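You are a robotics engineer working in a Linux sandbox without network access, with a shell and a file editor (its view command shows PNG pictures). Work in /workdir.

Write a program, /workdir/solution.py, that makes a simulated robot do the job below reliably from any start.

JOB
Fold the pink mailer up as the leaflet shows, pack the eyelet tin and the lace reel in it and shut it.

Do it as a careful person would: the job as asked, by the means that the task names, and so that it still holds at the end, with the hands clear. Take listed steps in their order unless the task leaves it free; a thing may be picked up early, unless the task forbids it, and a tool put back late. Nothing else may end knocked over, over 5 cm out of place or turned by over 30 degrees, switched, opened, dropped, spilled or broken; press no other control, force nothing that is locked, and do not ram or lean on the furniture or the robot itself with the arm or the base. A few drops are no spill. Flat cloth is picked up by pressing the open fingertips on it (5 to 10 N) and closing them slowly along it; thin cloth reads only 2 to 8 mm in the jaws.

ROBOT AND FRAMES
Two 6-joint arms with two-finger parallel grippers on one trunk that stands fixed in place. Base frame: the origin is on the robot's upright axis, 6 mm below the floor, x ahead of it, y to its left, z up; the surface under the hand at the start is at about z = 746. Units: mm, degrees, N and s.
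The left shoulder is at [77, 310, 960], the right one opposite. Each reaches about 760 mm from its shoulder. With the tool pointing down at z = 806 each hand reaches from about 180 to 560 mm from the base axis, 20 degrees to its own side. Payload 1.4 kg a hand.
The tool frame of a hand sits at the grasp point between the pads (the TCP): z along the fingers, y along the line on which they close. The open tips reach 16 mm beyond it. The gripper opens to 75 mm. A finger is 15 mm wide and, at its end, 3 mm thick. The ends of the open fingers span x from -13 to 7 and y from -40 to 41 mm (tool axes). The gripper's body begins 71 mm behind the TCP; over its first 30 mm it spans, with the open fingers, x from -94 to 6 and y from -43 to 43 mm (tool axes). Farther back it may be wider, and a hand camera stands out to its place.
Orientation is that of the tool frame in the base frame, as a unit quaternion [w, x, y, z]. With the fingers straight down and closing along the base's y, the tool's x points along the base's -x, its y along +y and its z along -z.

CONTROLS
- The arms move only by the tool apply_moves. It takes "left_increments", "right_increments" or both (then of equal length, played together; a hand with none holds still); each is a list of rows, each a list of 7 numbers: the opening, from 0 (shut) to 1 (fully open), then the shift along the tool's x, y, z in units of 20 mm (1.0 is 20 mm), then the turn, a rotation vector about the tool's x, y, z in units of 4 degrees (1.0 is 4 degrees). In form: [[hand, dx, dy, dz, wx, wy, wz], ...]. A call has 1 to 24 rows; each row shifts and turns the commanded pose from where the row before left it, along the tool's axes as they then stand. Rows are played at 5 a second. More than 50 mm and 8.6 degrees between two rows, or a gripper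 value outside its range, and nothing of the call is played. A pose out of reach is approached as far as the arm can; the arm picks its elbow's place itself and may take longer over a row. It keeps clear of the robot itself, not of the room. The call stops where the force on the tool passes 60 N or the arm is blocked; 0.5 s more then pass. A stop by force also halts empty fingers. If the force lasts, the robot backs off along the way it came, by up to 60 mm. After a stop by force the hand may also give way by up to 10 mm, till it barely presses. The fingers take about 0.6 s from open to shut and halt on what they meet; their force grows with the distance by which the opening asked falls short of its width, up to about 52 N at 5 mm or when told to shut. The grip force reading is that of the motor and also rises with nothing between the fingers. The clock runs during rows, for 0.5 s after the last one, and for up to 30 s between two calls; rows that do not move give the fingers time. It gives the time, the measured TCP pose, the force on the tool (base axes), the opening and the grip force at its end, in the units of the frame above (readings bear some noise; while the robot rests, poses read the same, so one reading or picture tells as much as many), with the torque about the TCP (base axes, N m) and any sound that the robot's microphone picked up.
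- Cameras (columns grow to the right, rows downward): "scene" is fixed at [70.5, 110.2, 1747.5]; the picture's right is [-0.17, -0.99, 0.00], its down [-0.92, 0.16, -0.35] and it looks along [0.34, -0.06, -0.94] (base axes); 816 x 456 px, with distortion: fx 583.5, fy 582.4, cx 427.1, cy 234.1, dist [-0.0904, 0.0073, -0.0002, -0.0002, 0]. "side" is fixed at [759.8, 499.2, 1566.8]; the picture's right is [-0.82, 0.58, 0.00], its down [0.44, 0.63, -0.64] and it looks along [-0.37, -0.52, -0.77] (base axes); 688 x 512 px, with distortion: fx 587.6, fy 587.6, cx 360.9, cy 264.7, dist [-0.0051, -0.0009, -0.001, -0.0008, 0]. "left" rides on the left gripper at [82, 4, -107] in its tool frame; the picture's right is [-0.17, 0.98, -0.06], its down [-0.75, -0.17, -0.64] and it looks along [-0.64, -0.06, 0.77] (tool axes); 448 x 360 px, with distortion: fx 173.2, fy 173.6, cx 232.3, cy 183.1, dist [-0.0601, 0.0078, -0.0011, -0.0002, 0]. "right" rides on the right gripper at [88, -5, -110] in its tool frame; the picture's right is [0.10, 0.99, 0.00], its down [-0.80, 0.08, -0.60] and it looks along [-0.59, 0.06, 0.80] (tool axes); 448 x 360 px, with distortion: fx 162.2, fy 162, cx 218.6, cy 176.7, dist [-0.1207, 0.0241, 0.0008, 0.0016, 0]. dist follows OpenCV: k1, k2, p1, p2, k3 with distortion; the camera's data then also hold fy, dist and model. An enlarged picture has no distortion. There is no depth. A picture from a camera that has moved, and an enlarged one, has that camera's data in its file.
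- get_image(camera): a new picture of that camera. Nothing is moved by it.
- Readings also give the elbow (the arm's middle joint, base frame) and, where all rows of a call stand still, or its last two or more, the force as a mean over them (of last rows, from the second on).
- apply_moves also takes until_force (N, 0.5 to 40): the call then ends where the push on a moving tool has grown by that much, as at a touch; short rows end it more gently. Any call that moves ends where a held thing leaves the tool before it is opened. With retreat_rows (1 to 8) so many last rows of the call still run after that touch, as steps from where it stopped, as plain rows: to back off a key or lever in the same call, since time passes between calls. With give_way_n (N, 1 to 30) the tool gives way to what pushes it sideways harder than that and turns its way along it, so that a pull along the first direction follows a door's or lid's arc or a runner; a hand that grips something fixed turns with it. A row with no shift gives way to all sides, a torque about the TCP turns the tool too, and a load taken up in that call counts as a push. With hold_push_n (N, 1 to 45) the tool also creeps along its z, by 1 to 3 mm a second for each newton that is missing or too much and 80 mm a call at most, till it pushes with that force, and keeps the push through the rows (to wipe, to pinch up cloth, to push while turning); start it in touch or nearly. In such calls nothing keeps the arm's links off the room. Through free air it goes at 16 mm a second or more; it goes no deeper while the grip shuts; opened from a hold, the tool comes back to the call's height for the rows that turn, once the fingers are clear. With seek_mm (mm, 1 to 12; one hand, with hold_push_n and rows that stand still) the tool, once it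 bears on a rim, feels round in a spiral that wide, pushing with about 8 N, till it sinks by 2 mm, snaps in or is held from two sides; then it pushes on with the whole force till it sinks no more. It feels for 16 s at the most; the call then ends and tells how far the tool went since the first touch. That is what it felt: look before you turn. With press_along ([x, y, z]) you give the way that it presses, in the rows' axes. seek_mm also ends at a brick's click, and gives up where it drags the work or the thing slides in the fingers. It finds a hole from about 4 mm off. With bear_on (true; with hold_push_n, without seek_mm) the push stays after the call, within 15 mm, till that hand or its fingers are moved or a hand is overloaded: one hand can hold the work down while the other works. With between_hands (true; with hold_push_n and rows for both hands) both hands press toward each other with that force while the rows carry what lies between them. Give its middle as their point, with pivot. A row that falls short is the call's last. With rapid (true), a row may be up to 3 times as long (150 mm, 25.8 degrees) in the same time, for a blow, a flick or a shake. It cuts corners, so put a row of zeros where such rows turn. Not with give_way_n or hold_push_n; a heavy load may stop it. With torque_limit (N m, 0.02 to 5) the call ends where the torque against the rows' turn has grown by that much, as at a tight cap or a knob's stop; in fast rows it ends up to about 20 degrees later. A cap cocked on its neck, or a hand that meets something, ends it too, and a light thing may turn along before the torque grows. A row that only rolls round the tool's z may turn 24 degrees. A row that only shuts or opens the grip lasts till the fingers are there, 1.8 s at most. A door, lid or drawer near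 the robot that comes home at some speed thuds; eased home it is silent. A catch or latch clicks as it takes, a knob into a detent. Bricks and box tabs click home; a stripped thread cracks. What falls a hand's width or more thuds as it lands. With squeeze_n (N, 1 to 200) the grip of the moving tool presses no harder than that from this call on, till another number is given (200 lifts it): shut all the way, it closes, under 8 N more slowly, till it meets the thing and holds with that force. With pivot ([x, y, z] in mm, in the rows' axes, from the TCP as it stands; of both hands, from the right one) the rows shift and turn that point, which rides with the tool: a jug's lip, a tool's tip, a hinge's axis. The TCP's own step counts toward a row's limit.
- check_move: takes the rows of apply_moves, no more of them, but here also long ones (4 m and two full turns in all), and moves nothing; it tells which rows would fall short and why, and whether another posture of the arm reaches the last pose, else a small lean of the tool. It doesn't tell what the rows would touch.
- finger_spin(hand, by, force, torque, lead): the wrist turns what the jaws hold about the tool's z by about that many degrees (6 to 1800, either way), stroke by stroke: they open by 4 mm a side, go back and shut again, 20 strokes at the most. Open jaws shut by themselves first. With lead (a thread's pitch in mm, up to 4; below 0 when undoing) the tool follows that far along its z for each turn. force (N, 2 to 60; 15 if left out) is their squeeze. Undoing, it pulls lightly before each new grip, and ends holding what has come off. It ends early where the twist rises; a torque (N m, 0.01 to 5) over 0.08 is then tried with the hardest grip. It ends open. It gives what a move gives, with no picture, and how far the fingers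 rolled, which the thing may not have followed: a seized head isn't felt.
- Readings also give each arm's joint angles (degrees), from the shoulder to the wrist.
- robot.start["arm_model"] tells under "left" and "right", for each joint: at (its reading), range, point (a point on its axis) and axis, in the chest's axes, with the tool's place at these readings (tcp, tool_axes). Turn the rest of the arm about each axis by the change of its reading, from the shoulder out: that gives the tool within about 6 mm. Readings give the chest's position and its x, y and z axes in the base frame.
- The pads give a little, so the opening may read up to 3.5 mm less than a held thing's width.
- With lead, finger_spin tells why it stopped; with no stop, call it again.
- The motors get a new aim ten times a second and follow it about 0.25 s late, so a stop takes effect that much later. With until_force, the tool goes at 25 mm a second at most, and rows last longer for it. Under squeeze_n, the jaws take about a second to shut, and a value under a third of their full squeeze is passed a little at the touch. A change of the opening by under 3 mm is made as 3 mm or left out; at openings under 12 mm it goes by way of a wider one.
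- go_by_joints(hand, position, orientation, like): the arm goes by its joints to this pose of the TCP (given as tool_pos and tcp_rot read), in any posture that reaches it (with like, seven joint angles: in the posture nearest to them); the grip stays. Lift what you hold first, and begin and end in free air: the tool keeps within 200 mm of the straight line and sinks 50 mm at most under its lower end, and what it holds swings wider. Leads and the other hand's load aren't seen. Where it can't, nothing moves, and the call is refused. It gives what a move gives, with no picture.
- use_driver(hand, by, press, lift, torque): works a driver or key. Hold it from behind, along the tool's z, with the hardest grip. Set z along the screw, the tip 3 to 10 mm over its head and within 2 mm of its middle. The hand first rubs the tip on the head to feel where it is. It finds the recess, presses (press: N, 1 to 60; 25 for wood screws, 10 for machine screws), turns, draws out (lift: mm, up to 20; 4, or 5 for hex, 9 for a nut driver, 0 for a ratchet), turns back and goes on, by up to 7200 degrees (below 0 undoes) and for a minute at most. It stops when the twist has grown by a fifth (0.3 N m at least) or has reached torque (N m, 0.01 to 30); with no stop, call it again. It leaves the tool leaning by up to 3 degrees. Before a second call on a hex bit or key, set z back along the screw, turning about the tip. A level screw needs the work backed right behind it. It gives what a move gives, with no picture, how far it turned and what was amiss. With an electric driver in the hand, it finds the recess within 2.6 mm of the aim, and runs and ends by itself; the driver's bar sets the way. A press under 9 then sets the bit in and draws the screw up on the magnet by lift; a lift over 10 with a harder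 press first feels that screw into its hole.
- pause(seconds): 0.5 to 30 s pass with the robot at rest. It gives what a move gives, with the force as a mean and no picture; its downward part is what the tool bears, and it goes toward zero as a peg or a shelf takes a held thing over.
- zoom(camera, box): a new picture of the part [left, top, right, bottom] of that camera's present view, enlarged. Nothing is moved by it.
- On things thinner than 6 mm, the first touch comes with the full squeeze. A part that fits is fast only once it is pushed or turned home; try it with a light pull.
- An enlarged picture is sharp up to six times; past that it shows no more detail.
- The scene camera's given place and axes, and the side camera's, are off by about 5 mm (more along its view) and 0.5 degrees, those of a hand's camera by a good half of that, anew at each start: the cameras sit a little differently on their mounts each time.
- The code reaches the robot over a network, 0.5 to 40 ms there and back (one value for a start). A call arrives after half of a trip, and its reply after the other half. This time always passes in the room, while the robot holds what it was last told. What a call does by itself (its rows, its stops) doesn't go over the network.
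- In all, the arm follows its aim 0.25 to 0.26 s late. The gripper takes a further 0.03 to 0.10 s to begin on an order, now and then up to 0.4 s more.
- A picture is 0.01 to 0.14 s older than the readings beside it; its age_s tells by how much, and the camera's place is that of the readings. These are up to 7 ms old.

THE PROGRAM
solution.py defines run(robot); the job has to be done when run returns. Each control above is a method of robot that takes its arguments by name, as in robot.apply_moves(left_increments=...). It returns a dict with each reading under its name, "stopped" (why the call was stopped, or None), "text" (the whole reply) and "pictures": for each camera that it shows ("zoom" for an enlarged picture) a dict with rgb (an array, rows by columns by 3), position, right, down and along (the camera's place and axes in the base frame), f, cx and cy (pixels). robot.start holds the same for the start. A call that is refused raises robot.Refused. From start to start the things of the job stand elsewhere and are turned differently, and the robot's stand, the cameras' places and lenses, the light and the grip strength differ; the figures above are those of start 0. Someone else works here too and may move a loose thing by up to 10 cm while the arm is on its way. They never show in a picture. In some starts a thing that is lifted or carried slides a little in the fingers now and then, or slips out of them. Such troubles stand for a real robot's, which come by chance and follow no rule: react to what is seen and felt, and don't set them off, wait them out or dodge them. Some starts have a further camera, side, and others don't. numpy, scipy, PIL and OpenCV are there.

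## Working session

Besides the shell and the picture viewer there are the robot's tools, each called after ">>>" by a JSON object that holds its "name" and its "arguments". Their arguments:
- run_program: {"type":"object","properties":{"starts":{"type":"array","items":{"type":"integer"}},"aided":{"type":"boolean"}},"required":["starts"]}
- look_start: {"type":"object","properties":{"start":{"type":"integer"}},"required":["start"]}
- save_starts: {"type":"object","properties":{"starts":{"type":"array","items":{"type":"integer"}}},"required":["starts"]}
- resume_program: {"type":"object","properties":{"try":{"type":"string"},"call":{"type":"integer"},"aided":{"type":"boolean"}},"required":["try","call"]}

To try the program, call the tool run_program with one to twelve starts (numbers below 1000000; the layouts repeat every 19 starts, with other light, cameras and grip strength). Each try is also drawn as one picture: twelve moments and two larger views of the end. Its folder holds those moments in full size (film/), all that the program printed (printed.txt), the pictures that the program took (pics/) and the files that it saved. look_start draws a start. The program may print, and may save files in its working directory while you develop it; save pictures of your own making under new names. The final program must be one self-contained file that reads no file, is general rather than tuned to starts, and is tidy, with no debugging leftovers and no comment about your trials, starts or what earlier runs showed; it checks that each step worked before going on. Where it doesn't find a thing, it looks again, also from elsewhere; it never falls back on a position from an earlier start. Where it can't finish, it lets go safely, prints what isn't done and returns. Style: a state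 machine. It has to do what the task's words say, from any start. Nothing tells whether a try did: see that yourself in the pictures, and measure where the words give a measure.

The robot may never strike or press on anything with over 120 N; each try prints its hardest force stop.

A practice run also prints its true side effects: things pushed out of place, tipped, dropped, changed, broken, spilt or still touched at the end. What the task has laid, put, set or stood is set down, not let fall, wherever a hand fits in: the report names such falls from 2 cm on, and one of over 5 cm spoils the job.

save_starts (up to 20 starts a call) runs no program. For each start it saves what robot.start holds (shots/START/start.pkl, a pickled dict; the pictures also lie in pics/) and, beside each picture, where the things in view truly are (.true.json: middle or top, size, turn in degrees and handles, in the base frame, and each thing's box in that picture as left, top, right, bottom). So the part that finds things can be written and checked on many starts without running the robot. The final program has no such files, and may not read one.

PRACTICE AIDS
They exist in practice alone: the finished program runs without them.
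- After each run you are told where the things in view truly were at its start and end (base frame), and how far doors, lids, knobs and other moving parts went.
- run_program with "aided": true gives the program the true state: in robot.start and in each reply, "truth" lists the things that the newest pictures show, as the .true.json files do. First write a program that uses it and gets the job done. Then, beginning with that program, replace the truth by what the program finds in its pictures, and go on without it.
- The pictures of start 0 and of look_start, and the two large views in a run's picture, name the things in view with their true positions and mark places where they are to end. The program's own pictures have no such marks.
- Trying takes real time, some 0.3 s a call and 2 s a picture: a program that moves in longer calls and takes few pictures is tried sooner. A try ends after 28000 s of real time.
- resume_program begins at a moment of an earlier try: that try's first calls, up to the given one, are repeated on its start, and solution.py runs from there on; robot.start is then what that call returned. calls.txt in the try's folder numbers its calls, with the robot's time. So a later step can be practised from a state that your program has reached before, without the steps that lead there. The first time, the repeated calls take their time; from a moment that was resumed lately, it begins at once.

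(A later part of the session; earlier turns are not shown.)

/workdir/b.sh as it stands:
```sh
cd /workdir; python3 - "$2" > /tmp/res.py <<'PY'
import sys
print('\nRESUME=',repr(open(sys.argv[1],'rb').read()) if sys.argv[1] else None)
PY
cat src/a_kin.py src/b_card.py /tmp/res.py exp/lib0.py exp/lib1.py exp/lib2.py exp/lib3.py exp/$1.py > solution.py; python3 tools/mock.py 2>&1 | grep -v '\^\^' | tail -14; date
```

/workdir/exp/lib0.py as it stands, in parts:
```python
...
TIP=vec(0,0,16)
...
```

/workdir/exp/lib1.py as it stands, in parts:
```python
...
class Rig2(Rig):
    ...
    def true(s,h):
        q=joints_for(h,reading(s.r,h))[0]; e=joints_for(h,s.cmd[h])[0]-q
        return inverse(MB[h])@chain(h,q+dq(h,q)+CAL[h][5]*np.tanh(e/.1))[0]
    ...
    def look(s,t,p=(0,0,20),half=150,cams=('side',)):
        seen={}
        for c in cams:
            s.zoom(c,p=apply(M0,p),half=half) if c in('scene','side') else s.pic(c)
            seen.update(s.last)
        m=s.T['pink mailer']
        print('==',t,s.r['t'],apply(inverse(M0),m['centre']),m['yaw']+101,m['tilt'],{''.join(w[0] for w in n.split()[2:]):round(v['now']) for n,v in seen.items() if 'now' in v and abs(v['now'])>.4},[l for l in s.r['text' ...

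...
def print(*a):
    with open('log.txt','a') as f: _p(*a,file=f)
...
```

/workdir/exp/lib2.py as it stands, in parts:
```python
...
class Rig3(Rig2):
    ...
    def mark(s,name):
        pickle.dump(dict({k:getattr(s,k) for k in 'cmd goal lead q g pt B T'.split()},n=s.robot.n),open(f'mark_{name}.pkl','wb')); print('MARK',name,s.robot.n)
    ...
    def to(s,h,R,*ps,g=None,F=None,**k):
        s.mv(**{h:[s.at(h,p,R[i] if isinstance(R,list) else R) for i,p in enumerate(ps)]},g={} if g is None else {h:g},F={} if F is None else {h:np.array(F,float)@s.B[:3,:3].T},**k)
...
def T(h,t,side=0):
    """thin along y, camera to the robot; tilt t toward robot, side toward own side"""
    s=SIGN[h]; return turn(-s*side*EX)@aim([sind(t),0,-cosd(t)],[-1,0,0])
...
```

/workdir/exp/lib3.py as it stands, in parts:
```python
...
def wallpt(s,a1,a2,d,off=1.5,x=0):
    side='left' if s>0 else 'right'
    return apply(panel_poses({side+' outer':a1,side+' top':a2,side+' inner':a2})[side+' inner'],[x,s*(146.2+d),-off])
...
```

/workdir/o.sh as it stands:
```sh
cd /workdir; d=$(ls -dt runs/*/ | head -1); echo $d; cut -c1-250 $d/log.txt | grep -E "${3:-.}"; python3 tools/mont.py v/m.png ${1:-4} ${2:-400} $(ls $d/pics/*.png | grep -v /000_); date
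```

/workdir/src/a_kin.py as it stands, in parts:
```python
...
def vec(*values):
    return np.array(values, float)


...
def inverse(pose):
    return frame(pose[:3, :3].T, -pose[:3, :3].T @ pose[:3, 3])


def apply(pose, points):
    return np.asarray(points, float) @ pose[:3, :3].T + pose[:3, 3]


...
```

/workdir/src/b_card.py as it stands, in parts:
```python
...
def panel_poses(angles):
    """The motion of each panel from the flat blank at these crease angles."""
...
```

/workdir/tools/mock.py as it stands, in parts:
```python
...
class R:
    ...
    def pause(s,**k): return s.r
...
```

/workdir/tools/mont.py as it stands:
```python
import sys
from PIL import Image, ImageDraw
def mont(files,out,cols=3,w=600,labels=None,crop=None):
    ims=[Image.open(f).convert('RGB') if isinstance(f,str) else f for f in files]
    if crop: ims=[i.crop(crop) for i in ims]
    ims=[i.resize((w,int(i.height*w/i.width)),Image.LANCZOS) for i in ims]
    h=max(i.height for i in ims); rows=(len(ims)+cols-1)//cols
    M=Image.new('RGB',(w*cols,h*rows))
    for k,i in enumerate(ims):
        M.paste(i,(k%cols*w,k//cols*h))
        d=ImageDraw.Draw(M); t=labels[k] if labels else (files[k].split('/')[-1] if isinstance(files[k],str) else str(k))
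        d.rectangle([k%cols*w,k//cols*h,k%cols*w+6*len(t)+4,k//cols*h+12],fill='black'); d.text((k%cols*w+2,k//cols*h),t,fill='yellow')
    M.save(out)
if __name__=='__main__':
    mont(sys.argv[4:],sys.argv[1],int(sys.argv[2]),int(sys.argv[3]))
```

```bash
cd /workdir && sh o.sh 6 300
```

```text
runs/036_start0/
t: 168.4
left_tool_pos: [395.4, 76.5, 762.4]
left_tcp_rot: [0.188, 0.722, 0.599, -0.291]
left_contact_force: [-1.5, 1.4, 16.2]
left_torque: [-0.02, 0.09, 0.01]
left_gripper_width: 44.8
left_finger_force: 0.2
left_joint angles: [22.9, 42.1, 0.0, 102.5, 30.7, 49.6, -76.1]
left_elbow: [242.1, 222.8, 1156.1]
right_tool_pos: [365.9, -69.7, 756.0]
right_tcp_rot: [0.36, 0.096, 0.927, -0.046]
right_contact_force: [0.4, -0.6, 25.5]
right_torque: [0.44, -0.16, 0.09]
right_gripper_width: 37.4
right_finger_force: 0.2
right_joint angles: [47.6, 32.8, 0.0, 125.8, -2.6, 126.2, 51.5]
right_elbow: [170.2, -180.0, 1182.0]
right joints allow a turn about the tool's z of: [60.0, 0.0]
chest position: [-0.4, 0.0, 960.1]
chest axes: [[1.0, 0.0, 0.0005], [0.0, 1.0, 0.0], [-0.0005, 0.0, 1.0]] [0.4, -0.6, 25.5]
== up 168.4 [49.6 38.2  0. ] -2.0 0 {'row': 62, 'riw': 89, 'rwt': 92, 'rbe': 62, 'lbe': 102, 'fw': 1, 'bw': 13} 
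 [0.2, -1.3, 25.9]
== up 169.3 [49.6 38.2  0. ] -2.0 0 {'row': 62, 'riw': 89, 'rwt': 92, 'rbe': 62, 'lbe': 102, 'fw': 1, 'bw': 13} 
 [0.5, -3.8, 28.7]
== up 170.2 [49.6 38.2  0. ] -2.0 0 {'row': 57, 'riw': 107, 'rwt': 70, 'rbe': 60, 'lbe': 102, 'fw': 1, 'bw': 13} 
 [0.3, -4.3, 27.4]
== up 171.0 [49.6 38.2  0. ] -2.0 0 {'row': 57, 'riw': 107, 'rwt': 70, 'rbe': 60, 'lbe': 102, 'fw': 1, 'bw': 13} 
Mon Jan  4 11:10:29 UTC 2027
```

```bash
cd /workdir
cat > exp/e19.py <<'E'
def run(robot):
    G=Rig3(robot); l,r='left','right'; h=r; s=-1; x=36; t=50
    L=lambda t,c=('right','left'):G.look(t,(0,s*75,45),70,c)
    G.to(h,T(h,t),[x,s*73.2,26],g=16/75,v=4,w=3); G.to(h,T(h,t),[x,s*74.4,22],g=10.5/75,hold=5,opts=dict(squeeze_n=8),say='pinch'); L('pinch')
    G.pt[h]=vec(7,0,-71); x=-33
    for z,f in ((68,4),(66,9),(64,14),(63,18),(62,22),(62,26),(62,30)): G.to(h,T(h,t),*[[x,s*74.4,z]]*2,F=[0,0,-f],say='press'); print(apply(inverse(G.B)@G.true(h),TIP)); L('press',('left','right'))
    G.to(h,T(h,t),*[[x,s*74.7,63]]*2,F=[[0,0,-15],[0,0,0]]); G.to(h,T(h,t),[x,s*74.7,75],g=.5,hold=3); L('open'); G.to(h,T(h,t),[x,s*74.7,140]); L('gone',('right','left','side'))
E
sh b.sh e19 runs/032_start0/mark_pinch.pkl
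```

```text
mock ok 12
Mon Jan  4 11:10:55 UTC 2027
```

>>> {"name": "resume_program", "arguments": {"try": "032_start0", "call": 140, "aided": true}}

```text
start 0: the program ran to its end; ended at 169 s after 33 calls; force stops 0; side effects: none; picture: runs/037_start0/film.png
truly, at the start (base frame, mm): pink mailer middle [334.0, -16.0, 748.0], turned -101.0 degrees; eyelet tin middle [511.0, 215.0, 754.0], turned -42.0 degrees; pink mailer inside top [338.0, -17.0, 749.0], turned -101.0 degrees; lace reel middle [435.0, -224.0, 755.0], turned 5.0 degrees; spacer strip middle [227.0, 436.0, 759.0], turned 12.0 degrees; board rest middle [239.0, 494.0, 752.0], turned -6.0 degrees; spacer strip middle [240.0, 534.0, 759.0], turned -12.0 degrees; spacer strip middle [237.0, 389.0, 759.0], turned 12.0 degrees; pink mailer right inner wall middle [301.0, -189.0, 748.0], turned to -0.0 degrees (shut 90.0, open 0.0); pink mailer right wall top middle [307.0, -157.0, 748.0], turned to -0.0 degrees (shut 90.0, open 0.0); spacer strip middle [178.0, 485.0, 755.0], turned -26.0 degrees; pink mailer right back ear middle [393.0, -126.0, 748.0], turned to 0.0 degrees (shut 90.0, open 0.0); pink mailer right outer wall middle [314.0, -124.0, 748.0], turned to -0.0 degrees (shut 90.0, open 0.0); book back board middle [359.0, 513.0, 769.0], turned -78.0 degrees; spacer strip middle [197.0, 577.0, 756.0], turned 12.0 degrees; pink mailer right lid wing middle [472.0, -134.0, 748.0], turned to 0.0 degrees (shut 90.0, open 0.0)
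truly, at the end (base frame, mm): pink mailer middle [388.0, 20.0, 748.0], turned -102.0 degrees; eyelet tin middle [511.0, 215.0, 754.0], turned -42.0 degrees; pink mailer inside top [392.0, 19.0, 750.0], turned -102.0 degrees; lace reel middle [387.0, -301.0, 755.0], turned 7.0 degrees; pink mailer right inner wall middle [370.0, -66.0, 806.0], turned to 87.8 degrees (shut 90.0, open 0.0); pink mailer right wall top middle [363.0, -94.0, 799.0], turned to 35.0 degrees (shut 90.0, open 0.0); pink mailer left outer wall middle [411.0, 127.0, 749.0], turned to 0.6 degrees (shut 90.0, open 0.0); pink mailer right outer wall middle [367.0, -75.0, 772.0], turned to 50.8 degrees (shut 90.0, open 0.0); pink mailer left back ear middle [474.0, 73.0, 774.0], turned to 102.2 degrees (shut 90.0, open 0.0); pink mailer right back ear middle [442.0, -71.0, 775.0], turned to 82.5 degrees (shut 90.0, open 0.0); pink mailer left front ear middle [332.0, 131.0, 750.0], turned to 1.4 degrees (shut 90.0, open 0.0); pink mailer left wall top middle [418.0, 160.0, 749.0], turned to 0.0 degrees (shut 90.0, open 0.0); pink mailer front wall middle [310.0, 37.0, 749.0], turned to 0.6 degrees (shut 90.0, open 0.0); pink mailer back wall middle [465.0, 3.0, 754.0], turned to 13.1 degrees (shut 90.0, open 0.0); pink mailer left inner wall middle [425.0, 192.0, 749.0], turned to 0.0 degrees (shut 90.0, open 0.0); pink mailer right front ear middle [291.0, -57.0, 749.0], turned to 0.0 degrees (shut 90.0, open 0.0)
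truly, parts that move: pink mailer right inner wall turns from 90 (shut) to 0 (open) degrees: -0 at the start, -0 to 148.5 on the way, 87.8 at the end; pink mailer right wall top turns from 90 (shut) to 0 (open) degrees: -0 at the start, -0 to 66.2 on the way, 35 at the end; pink mailer right back ear turns from 90 (shut) to 0 (open) degrees: 0 at the start, 0 to 90 on the way, 82.5 at the end; pink mailer right outer wall turns from 90 (shut) to 0 (open) degrees: -0 at the start, -0 to 90.5 on the way, 50.8 at the end; pink mailer right lid wing turns from 90 (shut) to 0 (open) degrees: 0 at the start, 0 to 0 on the way, 0 at the end; pink mailer left outer wall turns from 90 (shut) to 0 (open) degrees: 0 at the start, 0 to 0.6 on the way, 0.6 at the end; pink mailer left back ear turns from 90 (shut) to 0 (open) degrees: 102.3 at the start, 102.2 to 102.3 on the way, 102.2 at the end; pink mailer left front ear turns from 90 (shut) to 0 (open) degrees: 0 at the start, 0 to 1.4 on the way, 1.4 at the end
```

```bash
cd /workdir && sh o.sh 6 300
```

```text
runs/037_start0/
pinch r goal [ 36.  -74.4  22. ] tip [ 32.8 -74.   22.9] F [-0.6  1.3  1.8] w 10.6
== pinch 155.7 [47.5 38.8  0. ] -3.0 0 {'riw': 147, 'row': 90, 'rwt': 26, 'rbe': 90, 'lbe': 102, 'fw': 1, 'bw': 13} 
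TEXT ['stopped in row 2 (right hand): the held thing left the tool; the commanded pose is now the measured one']
STOPPED stopped in row 2 (right hand): the held thing left the tool; the commanded pose is now the measured one
press r goal [-33.  -74.4  68. ] tip [-33.4 -74.2  72.4] F [ 0.4 -0.2  1. ] w 11.8
[ 38.  -73.8  22.2]
== press 157.2 [48.5 39.   0. ] -2.0 0 {'row': 90, 'riw': 147, 'rwt': 26, 'rbe': 89, 'lbe': 102, 'fw': 1, 'bw': 13} 
press r goal [-33.  -74.4  66. ] tip [-35.5 -73.8  70.4] F [-1.9 -0.8 14.4] w 11.8
[ 35.6 -73.2  19.8]
== press 158.5 [48.5 39.   0. ] -2.0 0 {'row': 90, 'riw': 147, 'rwt': 26, 'rbe': 89, 'lbe': 102, 'fw': 1, 'bw': 13} 
press r goal [-33.  -74.4  64. ] tip [-36.3 -73.8  69.4] F [-3.1 -1.2 20.9] w 11.8
[ 34.7 -73.2  18.6]
== press 159.5 [48.5 39.   0. ] -2.0 0 {'row': 90, 'riw': 146, 'rwt': 27, 'rbe': 89, 'lbe': 102, 'fw': 1, 'bw': 13} 
TEXT ['stopped in row 2 (right hand): the held thing left the tool; the commanded pose is now the measured one']
STOPPED stopped in row 2 (right hand): the held thing left the tool; the commanded pose is now the measured one
press r goal [-33.  -74.4  63. ] tip [-33.5 -73.2  71.6] F [-0.6  0.6  1.9] w 9.6
[ 38.2 -72.6  21.9]
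== press 161.3 [48.3 39.9  0. ] -1.0 0 {'row': 90, 'riw': 141, 'rwt': 34, 'rbe': 90, 'lbe': 102, 'bw': 13, 'fw': 1} 
press r goal [-33.  -74.4  62. ] tip [-39.3 -76.3  62.5] F [-1.6 -2.7 29.2] w 9.3
[ 31.2 -76.2  11. ]
== press 162.7 [48.3 39.9  0. ] -2.0 0 {'row': 90, 'riw': 138, 'rwt': 39, 'rbe': 89, 'lbe': 102, 'bw': 13, 'fw': 1} 
press r goal [-33.  -74.4  62. ] tip [-39.7 -77.2  61.4] F [-1.1 -0.8 30.8] w 9.3
[ 30.5 -77.1   9.7]
== press 163.8 [48.3 39.9  0. ] -1.0 0 {'row': 90, 'riw': 135, 'rwt': 42, 'rbe': 89, 'lbe': 102, 'bw': 13, 'fw': 1} 
press r goal [-33.  -74.4  62. ] tip [-40.2 -77.1  61. ] F [-0.5  0.3 33.5] w 9.0
[ 29.9 -77.    8.9]
== press 164.8 [48.3 39.9  0. ] -1.0 0 {'row': 89, 'riw': 133, 'rwt': 45, 'rbe': 89, 'lbe': 102, 'bw': 13, 'fw': 1} 
== open 167.8 [46.3 39.6  0. ] -1.0 0 {'row': 73, 'riw': 114, 'rwt': 50, 'rbe': 81, 'lbe': 102, 'bw': 13, 'fw': 1} 
== gone 169.3 [46.1 45.6  0. ] -1.0 1 {'riw': 88, 'rwt': 35, 'low': 1, 'row': 51, 'lbe': 102, 'rbe': 82, 'lfe': 1, 'fw': 1, 'bw': 13} 
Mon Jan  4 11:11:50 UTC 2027
```

```bash
cd /workdir && python3 tools/mont.py v/m.png 3 600 $(ls runs/036_start0/pics/*.png | tail -3) $(ls runs/036_start0/pics/*.png | tail -9 | head -3)
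```

```text
(no output)
```

View /workdir/v/m.png

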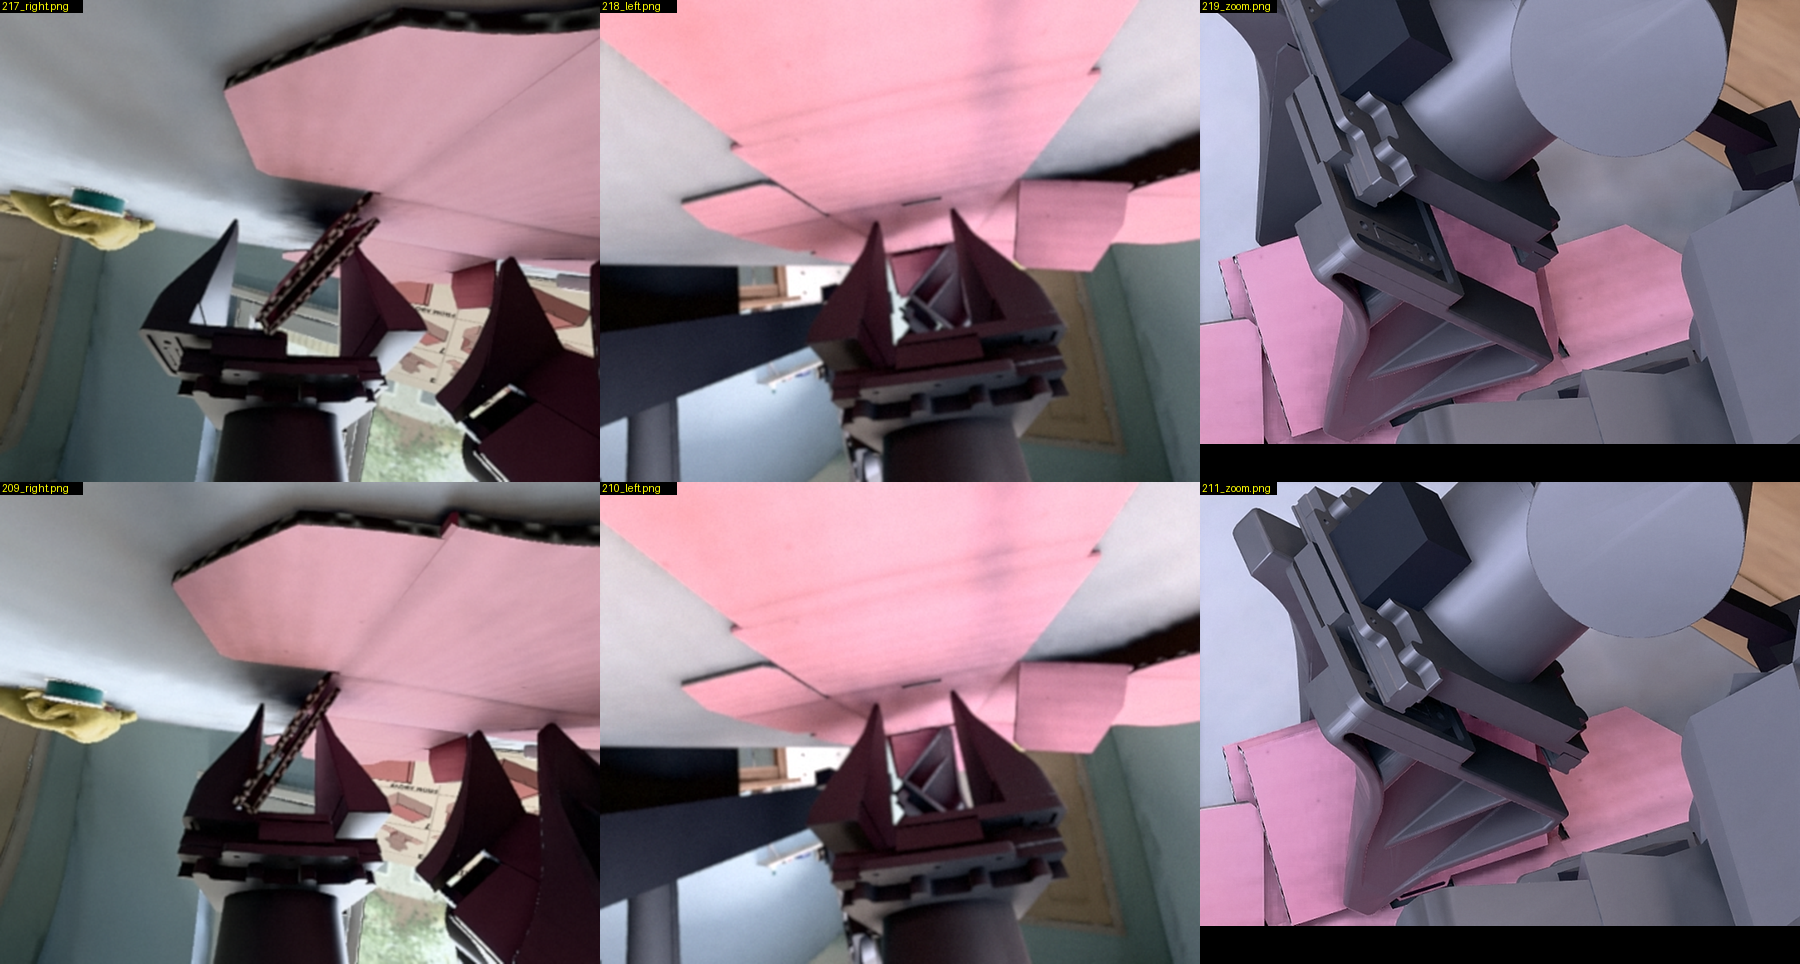

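```bash
cd /workdir && sed -i "s/round(v\['now'\]) for/round(v['now'],1) for/" exp/lib1.py && cat > exp/e19.py <<'E'
def run(robot):
    G=Rig3(robot); l,r='left','right'; h=r; s=-1; x=36; t=46
    def L(t,c=('right','side')):
        G.look(t,apply(G.B,(0,s*72,5)),30,c); a=[G.T['pink mailer right '+n]['now'] for n in ('outer wall','wall top','inner wall')]
        print('   tab',apply(panel_poses(dict(zip(('left outer','left top','left inner'),a)))['left inner'],[0,208.5,0]))
    G.to(h,T(h,20),[-10,s*74,26],g=17/75,hold=3,opts=dict(squeeze_n=200))
    G.to(h,T(h,t),[x,s*71,22],g=17/75,v=4,w=3); L('loose')
    G.pt[h]=vec(7,0,-71); x=-30
    for y,z,f in ((71,68,4),(71,65,10),(71,63,16),(71,62,22),(73,62,22),(75,62,22),(77,62,22),(79,62,22),(79,62,30)): G.to(h,T(h,t),*[[x,s*y,z]]*2,F=[0,0,-f],say='press'); print(apply(inverse(G.B)@G.true(h),TIP)); L('press')
    for w,y in ((13.5,74),(10,75)): G.to(h,T(h,t),*[[x,s*y,62]]*4,F=[0,0,-26],g=w/75,say='close'); L('close')
    G.to(h,T(h,t),*[[x,s*74.7,63]]*2,F=[[0,0,-15],[0,0,0]]); G.to(h,T(h,t),[x,s*74.7,75],g=.5,hold=3); L('open'); G.to(h,T(h,t),[x,s*74.7,140]); L('gone')
E
sh b.sh e19 runs/032_start0/mark_pinch.pkl
```

```text
mock ok 16
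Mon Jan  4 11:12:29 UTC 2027
```

>>> {"name": "resume_program", "arguments": {"try": "032_start0", "call": 140, "aided": true}}

```text
start 0: the program ran to its end; ended at 174 s after 44 calls; force stops 0; side effects: mailer right inner is still touched; picture: runs/038_start0/film.png
truly, at the start (base frame, mm): pink mailer middle [334.0, -16.0, 748.0], turned -101.0 degrees; eyelet tin middle [511.0, 215.0, 754.0], turned -42.0 degrees; pink mailer inside top [338.0, -17.0, 749.0], turned -101.0 degrees; lace reel middle [435.0, -224.0, 755.0], turned 5.0 degrees; spacer strip middle [227.0, 436.0, 759.0], turned 12.0 degrees; board rest middle [239.0, 494.0, 752.0], turned -6.0 degrees; spacer strip middle [240.0, 534.0, 759.0], turned -12.0 degrees; spacer strip middle [237.0, 389.0, 759.0], turned 12.0 degrees; pink mailer right inner wall middle [301.0, -189.0, 748.0], turned to -0.0 degrees (shut 90.0, open 0.0); pink mailer right wall top middle [307.0, -157.0, 748.0], turned to -0.0 degrees (shut 90.0, open 0.0); spacer strip middle [178.0, 485.0, 755.0], turned -26.0 degrees; pink mailer right back ear middle [393.0, -126.0, 748.0], turned to 0.0 degrees (shut 90.0, open 0.0); pink mailer right outer wall middle [314.0, -124.0, 748.0], turned to -0.0 degrees (shut 90.0, open 0.0); book back board middle [359.0, 513.0, 769.0], turned -78.0 degrees; spacer strip middle [197.0, 577.0, 756.0], turned 12.0 degrees; pink mailer right lid wing middle [472.0, -134.0, 748.0], turned to 0.0 degrees (shut 90.0, open 0.0)
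truly, at the end (base frame, mm): pink mailer middle [387.0, 26.0, 748.0], turned -103.0 degrees; eyelet tin middle [511.0, 215.0, 754.0], turned -42.0 degrees; pink mailer inside top [390.0, 25.0, 749.0], turned -103.0 degrees; lace reel middle [387.0, -301.0, 755.0], turned 7.0 degrees; pink mailer right inner wall middle [366.0, -61.0, 810.0], turned to 93.9 degrees (shut 90.0, open 0.0); pink mailer right wall top middle [360.0, -88.0, 799.0], turned to 19.3 degrees (shut 90.0, open 0.0); pink mailer right outer wall middle [364.0, -69.0, 772.0], turned to 51.9 degrees (shut 90.0, open 0.0); pink mailer left outer wall middle [412.0, 132.0, 748.0], turned to 0.6 degrees (shut 90.0, open 0.0); pink mailer left back ear middle [474.0, 78.0, 775.0], turned to 102.2 degrees (shut 90.0, open 0.0); pink mailer right back ear middle [439.0, -66.0, 775.0], turned to 82.5 degrees (shut 90.0, open 0.0); pink mailer back wall middle [463.0, 8.0, 755.0], turned to 12.7 degrees (shut 90.0, open 0.0); pink mailer front wall middle [310.0, 44.0, 748.0], turned to 0.6 degrees (shut 90.0, open 0.0); pink mailer left front ear middle [333.0, 137.0, 749.0], turned to 1.3 degrees (shut 90.0, open 0.0); pink mailer left wall top middle [419.0, 165.0, 748.0], turned to 0.2 degrees (shut 90.0, open 0.0); pink mailer left inner wall middle [427.0, 197.0, 749.0], turned to 0.1 degrees (shut 90.0, open 0.0); pink mailer right front ear middle [289.0, -50.0, 748.0], turned to 0.0 degrees (shut 90.0, open 0.0)
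truly, parts that move: pink mailer right inner wall turns from 90 (shut) to 0 (open) degrees: -0 at the start, -0 to 148.1 on the way, 93.9 at the end; pink mailer right wall top turns from 90 (shut) to 0 (open) degrees: -0 at the start, -0 to 42.1 on the way, 19.3 at the end; pink mailer right back ear turns from 90 (shut) to 0 (open) degrees: 0 at the start, 0 to 89.2 on the way, 82.5 at the end; pink mailer right outer wall turns from 90 (shut) to 0 (open) degrees: -0 at the start, -0 to 89.8 on the way, 51.9 at the end; pink mailer right lid wing turns from 90 (shut) to 0 (open) degrees: 0 at the start, 0 to 0 on the way, 0 at the end; pink mailer left outer wall turns from 90 (shut) to 0 (open) degrees: 0 at the start, 0 to 0.6 on the way, 0.6 at the end; pink mailer left back ear turns from 90 (shut) to 0 (open) degrees: 102.3 at the start, 102.2 to 102.3 on the way, 102.2 at the end; pink mailer left front ear turns from 90 (shut) to 0 (open) degrees: 0 at the start, 0 to 1.3 on the way, 1.3 at the end
```

```bash
cd /workdir && sh o.sh 6 300 | sed "s/, 'lbe[^}]*//; s/, 'rbe[^}]*//"; python3 tools/mont.py v/m.png 5 380 $(ls $(ls -dt runs/*/ | head -1)/pics/*zoom.png)
```

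```text
runs/038_start0/
== loose 155.3 [46.5 38.6  0. ] -3.0 0 {'riw': 147.2, 'row': 87.3, 'rwt': 21.1} 
   tab [ 0.  63.4  7.2]
press r goal [-30. -71.  68.] tip [-31.6 -73.1  71.6] F [-2.7 -2.4 10.8] w 17.3
[ 35.1 -73.2  15.3]
== press 156.4 [46.5 38.6  0. ] -3.0 0 {'row': 87.4, 'riw': 147.7, 'rwt': 21.8} 
   tab [ 0.  64.5  6.9]
press r goal [-30. -71.  65.] tip [-32.2 -73.   70.7] F [-1.9  0.7 16.5] w 17.3
[ 35.  -73.4  15. ]
== press 157.4 [46.5 38.6  0. ] -3.0 0 {'row': 87.4, 'riw': 147.5, 'rwt': 22.0} 
   tab [ 0.  64.5  6.9]
press r goal [-30. -71.  63.] tip [-33.9 -72.4  69.1] F [-3.7 -0.7 23.8] w 17.3
[ 33.9 -73.2  14.2]
== press 158.5 [46.5 38.6  0. ] -3.0 0 {'row': 86.8, 'riw': 145.8, 'rwt': 24.8} 
   tab [ 0.  65.4  6.6]
press r goal [-30. -71.  62.] tip [-35.8 -76.1  63.7] F [-4.  -2.2 27.6] w 17.3
[ 31.5 -77.7   8.2]
== press 159.5 [46.5 38.6  0. ] -3.0 0 {'row': 86.2, 'riw': 145.1, 'rwt': 26.3} 
   tab [ 0.  66.2  6.5]
press r goal [-30. -73.  62.] tip [-35.  -77.4  67.1] F [-3.5 -0.1 25.5] w 17.6
[ 32.5 -78.7  11.8]
== press 160.6 [46.5 38.6  0. ] -3.0 0 {'row': 84.4, 'riw': 145.5, 'rwt': 27.7} 
   tab [ 0.  68.1  6.3]
TEXT ['stopped in row 2 (right hand): the held thing left the tool; the commanded pose is now the measured one']
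STOPPED stopped in row 2 (right hand): the held thing left the tool; the commanded pose is now the measured one
press r goal [-30. -75.  62.] tip [-29.4 -74.   72.4] F [0.9 0.5 1.7] w 16.6
[ 39.6 -74.4  19. ]
== press 162.4 [48.3 39.9  0. ] -3.0 0 {'row': 85.3, 'riw': 147.3, 'rwt': 24.3} 
   tab [ 0.  66.7  6.7]
press r goal [-30. -77.  62.] tip [-34.8 -78.9  66.7] F [-2.1  1.9 23.8] w 17.3
[ 32.7 -78.9  11.3]
== press 163.8 [47.3 39.8  0. ] -3.0 0 {'row': 82.7, 'riw': 145.0, 'rwt': 28.5} 
   tab [ 0.  68.6  6.5]
press r goal [-30. -79.  62.] tip [-34.9 -79.6  66.7] F [-1.3  1.6 23.3] w 17.3
[ 32.5 -79.4  11.3]
== press 164.9 [47.3 39.8  0. ] -3.0 0 {'row': 81.9, 'riw': 143.9, 'rwt': 29.9} 
   tab [ 0.  68.8  6.5]
press r goal [-30. -79.  62.] tip [-36.6 -82.4  61.9] F [-1.5  2.6 29.5] w 17.6
[ 30.3 -82.5   5.9]
== press 165.9 [47.3 39.8  0. ] -3.0 0 {'row': 80.7, 'riw': 142.2, 'rwt': 32.4} 
   tab [ 0.  69.5  6.4]
TEXT ['stopped in row 2 (right hand): the held thing left the tool; the commanded pose is now the measured one']
STOPPED stopped in row 2 (right hand): the held thing left the tool; the commanded pose is now the measured one
close r goal [-30. -74.  62.] tip [-28.6 -71.6  71.8] F [-0.8 -0.5  3.6] w 14.4
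== close 167.2 [48.3 39.9  0. ] -1.0 0 {'row': 86.8, 'riw': 145.8, 'rwt': 27.1} 
   tab [ 0.  67.6  6. ]
TEXT ['stopped in row 4 (right hand): the held thing left the tool; the commanded pose is now the measured one']
STOPPED stopped in row 4 (right hand): the held thing left the tool; the commanded pose is now the measured one
close r goal [-30. -75.  62.] tip [-27.8 -70.9  71.6] F [-0.  -0.6  4. ] w 9.3
== close 168.7 [51.8 42.7  0. ] -3.0 0 {'row': 89.7, 'riw': 137.6, 'rwt': 39.0} 
   tab [ 0.  70.1  4.3]
== open 172.0 [45.1 40.4  0. ] -3.0 0 {'row': 73.8, 'riw': 136.5, 'rwt': 26.6} 
   tab [ 0.  59.9 13.3]
== gone 174.0 [44.  51.3  0. ] -2.0 0 {'riw': 93.9, 'rwt': 19.3, 'row': 51.9, 'low': 0.6} 
   tab [ 0.  57.9 70.6]
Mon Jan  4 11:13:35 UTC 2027
```

View /workdir/v/m.png

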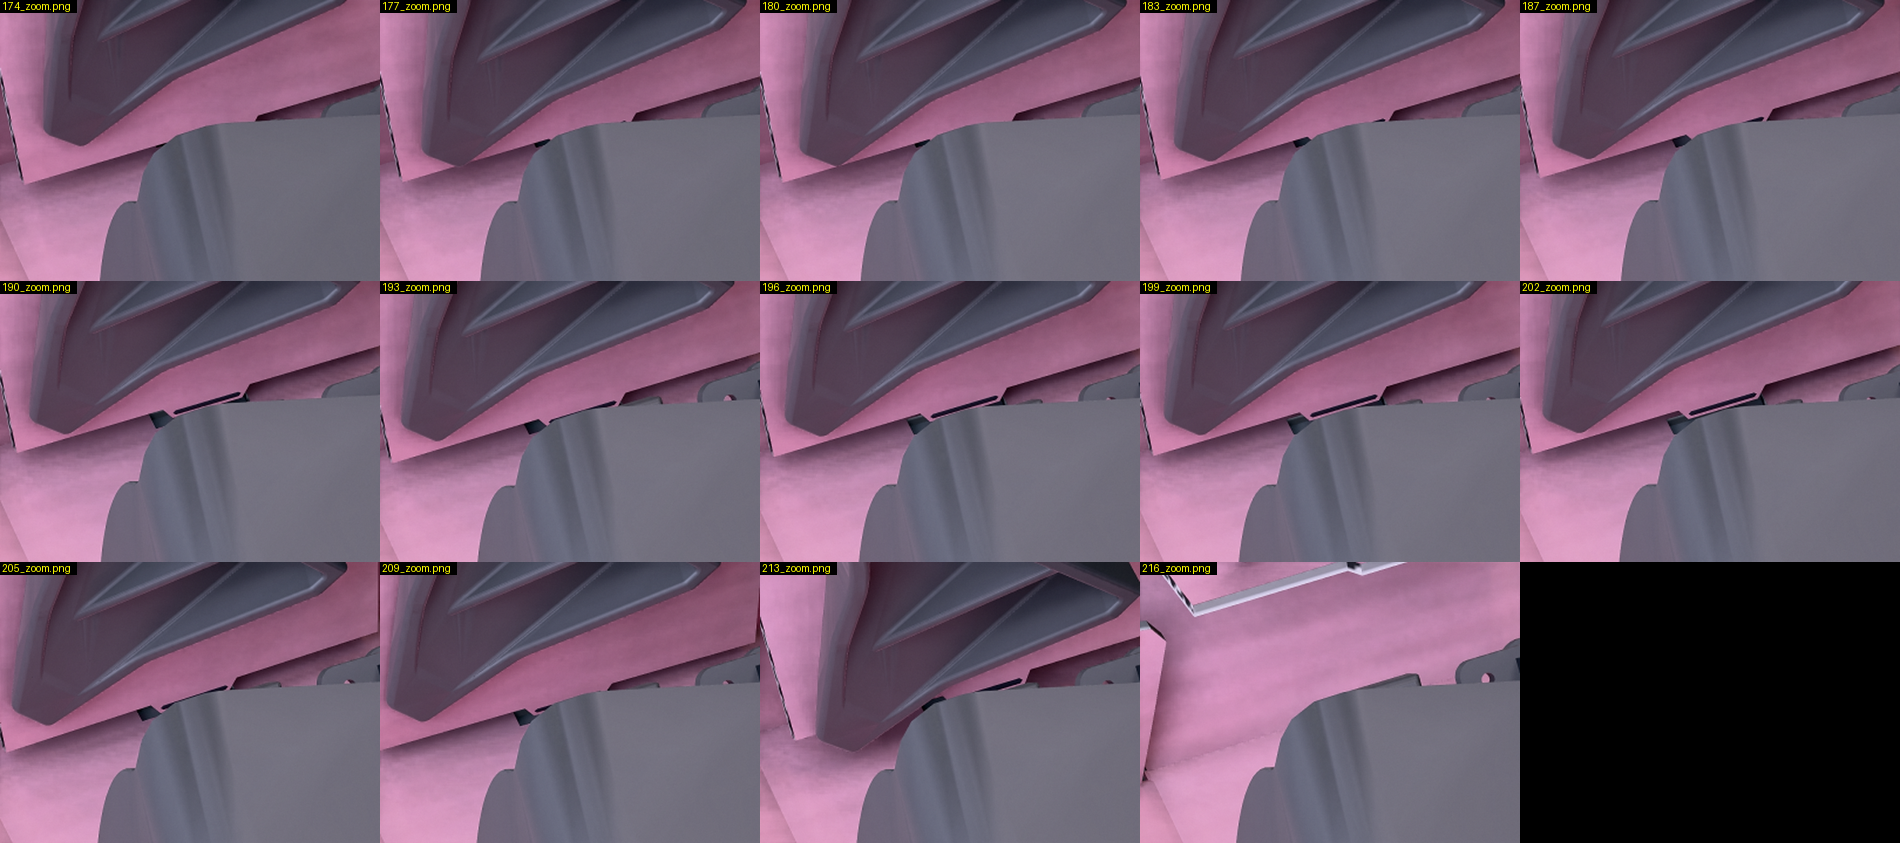

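```bash
cd /workdir
cat > exp/e21.py <<'E'
def run(robot):
    G=Rig3(robot); l,r='left','right'; h=r; s=-1; x=-10; t=20; hh=12
    def L(t,c=('right',)):
        G.look(t,apply(G.B,(0,s*72,5)),30,c); a=[G.T['pink mailer right '+n]['now'] for n in ('outer wall','wall top','inner wall')]
        print('   tab',a,apply(panel_poses(dict(zip(('left outer','left top','left inner'),a)))['left inner'],[0,208.5,0]))
    w=74; G.pt[h]=vec(.7,-s*(w/2+3+hh*.135),16-hh); R=T(h,0,0); e=wallpt(s,0,7,59.3,x=x)
    G.to(h,R,e+[0,s*14,12],g=w/75); G.to(h,R,e+[0,s*12,0],e+[0,s*5,0],e,e,v=3,F=[[0,0,0]]*2+[[0,-s*2,0],[0,-s*3,0]])
    K=[(3,12),(10,20),(20,27),(32,31)]
    G.to(h,R,*[wallpt(s,*k,58,x=x) for k in K],v=9,F=[[0,-s*3,1]]*2+[[0,-s*2,.5],[0,-s,0]])
    G.pt[h]=vec(3,-s*(w/2+2),16)
    G.to(h,T(h,0,10),*[wallpt(s,*k,2.5,x=x) for k in [(45,33,48),(58,37,40),(70,41,28),(80,45,16),(88,45,8)]],v=9,F=[0,-s*.5,-.5],say='over'); L('over')
    for y,z,f in ((69,67,3),(69,64,7),(69,61,11),(69,58,15)): G.to(h,T(h,0,10),*[[x,s*y,z]]*2,F=[0,0,-f],say='crease'); L('crease')
    G.r=G.robot.pause(seconds=6)
    for a2,w,side,d in ((63,50,8,20),(69,40,4,28),(75,30,0,34)):
        G.pt[h]=vec(3,-s*(w/2+1),16); G.to(h,T(h,t,side),wallpt(s,90,a2,d,2.5,x=x),g=w/75,v=4,F=[0,0,-2],say='down'); L('down')
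    G.pt[h]=vec(3,0,16)
    for w in (22,16): G.to(h,T(h,t),[x,s*(79.7-w/2),26],g=w/75,v=3,say='close'); L('close')
    G.to(h,T(h,t),[x,s*74.7,26],g=0,hold=5,opts=dict(squeeze_n=8),say='pinch'); L('pinch'); G.mark('pinch')
    for f in (6,12): G.to(h,T(h,t),*[[x,s*74.7,26-f/2]]*2,F=[0,0,-f],say='press'); L('press')
    G.to(h,T(h,t),[x,s*74.7,22],g=.8,hold=3); L('open'); G.to(h,T(h,t),[x,s*74.7,90]); L('gone')
E
sh b.sh e21 runs/031_start0/mark_lifted.pkl
```

```text
mock ok 18
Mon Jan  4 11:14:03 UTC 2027
```

>>> {"name": "resume_program", "arguments": {"try": "031_start0", "call": 115, "aided": true}}

```text
start 0: the program ran to its end; ended at 167 s after 34 calls; force stops 0; side effects: mailer is still touched; picture: runs/039_start0/film.png
truly, at the start (base frame, mm): pink mailer middle [334.0, -16.0, 748.0], turned -101.0 degrees; eyelet tin middle [511.0, 215.0, 754.0], turned -42.0 degrees; pink mailer inside top [338.0, -17.0, 749.0], turned -101.0 degrees; lace reel middle [435.0, -224.0, 755.0], turned 5.0 degrees; spacer strip middle [227.0, 436.0, 759.0], turned 12.0 degrees; board rest middle [239.0, 494.0, 752.0], turned -6.0 degrees; spacer strip middle [240.0, 534.0, 759.0], turned -12.0 degrees; spacer strip middle [237.0, 389.0, 759.0], turned 12.0 degrees; pink mailer right inner wall middle [301.0, -189.0, 748.0], turned to -0.0 degrees (shut 90.0, open 0.0); pink mailer right wall top middle [307.0, -157.0, 748.0], turned to -0.0 degrees (shut 90.0, open 0.0); spacer strip middle [178.0, 485.0, 755.0], turned -26.0 degrees; pink mailer right back ear middle [393.0, -126.0, 748.0], turned to 0.0 degrees (shut 90.0, open 0.0); pink mailer right outer wall middle [314.0, -124.0, 748.0], turned to -0.0 degrees (shut 90.0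, open 0.0); book back board middle [359.0, 513.0, 769.0], turned -78.0 degrees; spacer strip middle [197.0, 577.0, 756.0], turned 12.0 degrees; pink mailer right lid wing middle [472.0, -134.0, 748.0], turned to 0.0 degrees (shut 90.0, open 0.0)
truly, at the end (base frame, mm): pink mailer middle [387.0, 13.0, 748.0], turned -104.0 degrees; eyelet tin middle [511.0, 215.0, 754.0], turned -42.0 degrees; pink mailer inside top [391.0, 12.0, 749.0], turned -104.0 degrees; lace reel middle [387.0, -301.0, 755.0], turned 7.0 degrees; pink mailer left outer wall middle [414.0, 119.0, 748.0], turned to 0.0 degrees (shut 90.0, open 0.0); pink mailer left back ear middle [474.0, 64.0, 775.0], turned to 102.3 degrees (shut 90.0, open 0.0); pink mailer left front ear middle [335.0, 126.0, 748.0], turned to 0.0 degrees (shut 90.0, open 0.0); pink mailer left wall top middle [422.0, 152.0, 748.0], turned to -0.0 degrees (shut 90.0, open 0.0); pink mailer right inner wall middle [353.0, -121.0, 788.0], turned to 81.5 degrees (shut 90.0, open 0.0); pink mailer front wall middle [310.0, 33.0, 748.0], turned to 0.6 degrees (shut 90.0, open 0.0); pink mailer back wall middle [463.0, -6.0, 755.0], turned to 13.3 degrees (shut 90.0, open 0.0); pink mailer right outer wall middle [360.0, -92.0, 752.0], turned to 8.3 degrees (shut 90.0, open 0.0); pink mailer right back ear middle [438.0, -77.0, 775.0], turned to 89.4 degrees (shut 90.0, open 0.0); pink mailer right wall top middle [352.0, -124.0, 758.0], turned to 12.3 degrees (shut 90.0, open 0.0); pink mailer left inner wall middle [430.0, 184.0, 748.0], turned to -0.0 degrees (shut 90.0, open 0.0); pink mailer right front ear middle [287.0, -61.0, 748.0], turned to 0.0 degrees (shut 90.0, open 0.0)
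truly, parts that move: pink mailer right inner wall turns from 90 (shut) to 0 (open) degrees: -0 at the start, -0 to 140.4 on the way, 81.5 at the end; pink mailer right wall top turns from 90 (shut) to 0 (open) degrees: -0 at the start, -0 to 29.4 on the way, 12.3 at the end; pink mailer right back ear turns from 90 (shut) to 0 (open) degrees: 0 at the start, 0 to 89.4 on the way, 89.4 at the end; pink mailer right outer wall turns from 90 (shut) to 0 (open) degrees: -0 at the start, -0 to 54.7 on the way, 8.3 at the end; pink mailer right lid wing turns from 90 (shut) to 0 (open) degrees: 0 at the start, 0 to 0 on the way, 0 at the end; pink mailer left outer wall turns from 90 (shut) to 0 (open) degrees: 0 at the start, 0 to 0 on the way, 0 at the end; pink mailer left back ear turns from 90 (shut) to 0 (open) degrees: 102.3 at the start, 102.3 to 102.3 on the way, 102.3 at the end; pink mailer left front ear turns from 90 (shut) to 0 (open) degrees: 0 at the start, 0 to 0 on the way, 0 at the end
```

```bash
cd /workdir && sh o.sh 5 380 | grep -v '^=='
```

```text
runs/039_start0/
over r goal [-10.  -67.6  68.9] tip [ -9.  -70.7  69.2] F [-2.4 -3.2  1.1] w 73.6
   tab [54.7, 29.4, 81.0] [ 0.  54.  72.8]
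crease r goal [-10. -69.  67.] tip [ -9.1 -76.6  62. ] F [-0.7 -0.5  3.2] w 73.9
   tab [48.2, 29.4, 91.4] [ 0.  59.2 64.2]
crease r goal [-10. -69.  64.] tip [-10.3 -87.8  46.2] F [0.2 0.4 1.9] w 73.9
   tab [32.7, 28.7, 111.0] [ 0.  71.1 47.3]
crease r goal [-10. -69.  61.] tip [-13.  -97.4  32.2] F [0.4 0.4 2.4] w 73.9
   tab [15.2, 26.9, 124.8] [ 0.  81.6 34.8]
crease r goal [-10. -69.  58.] tip [ -16.8 -107.8   20.2] F [0.7 1.4 2.6] w 73.9
   tab [0.1, 25.2, 132.0] [ 0.  88.1 27.1]
down r goal [-10.  -54.3  54.4] tip [-11.9 -70.9  44.7] F [ 2.  -0.1  0.4] w 49.9
   tab [19.9, 17.8, 108.1] [ 0.  89.6 60.1]
down r goal [-10.  -51.1  44.4] tip [-12.8 -65.6  38.5] F [-2.3 -2.9  2. ] w 41.3
   tab [19.0, 20.1, 122.9] [ 0.  82.1 43.5]
down r goal [-10.  -52.3  34.6] tip [-12.9 -65.5  30.1] F [ 0.7 -1.   0.4] w 32.6
   tab [17.0, 21.5, 133.1] [ 0.  80.4 31.3]
close r goal [-10.  -68.7  26. ] tip [ -7.1 -73.   26.3] F [-1.  -1.5  2.1] w 20.8
   tab [16.9, 21.8, 139.4] [ 0.  79.8 24.2]
close r goal [-10.  -71.7  26. ] tip [ -6.2 -74.8  25.5] F [ 1.7  3.  -0.8] w 15.0
   tab [14.8, 21.6, 140.4] [ 0.  80.6 23.2]
pinch r goal [-10.  -74.7  26. ] tip [ -9.1 -75.   25.2] F [ 1.1  1.5 -1. ] w 0.0
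   tab [14.3, 12.3, 82.0] [  0.  123.7  77.2]
MARK pinch 141
press r goal [-10.  -74.7  23. ] tip [-19.2 -86.2  10.9] F [-0.1  0.6  2.1] w 0.0
   tab [14.3, 12.3, 82.0] [  0.  123.7  77.2]
press r goal [-10.  -74.7  20. ] tip [-23.8 -92.6   1.7] F [0.1 0.6 3.7] w 0.0
   tab [-0.0, 12.3, 81.7] [  0.  141.7  63.6]
   tab [8.3, 12.3, 81.5] [  0.  132.1  72.2]
   tab [8.3, 12.3, 81.5] [  0.  132.1  72.2]
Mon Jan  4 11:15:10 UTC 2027
```

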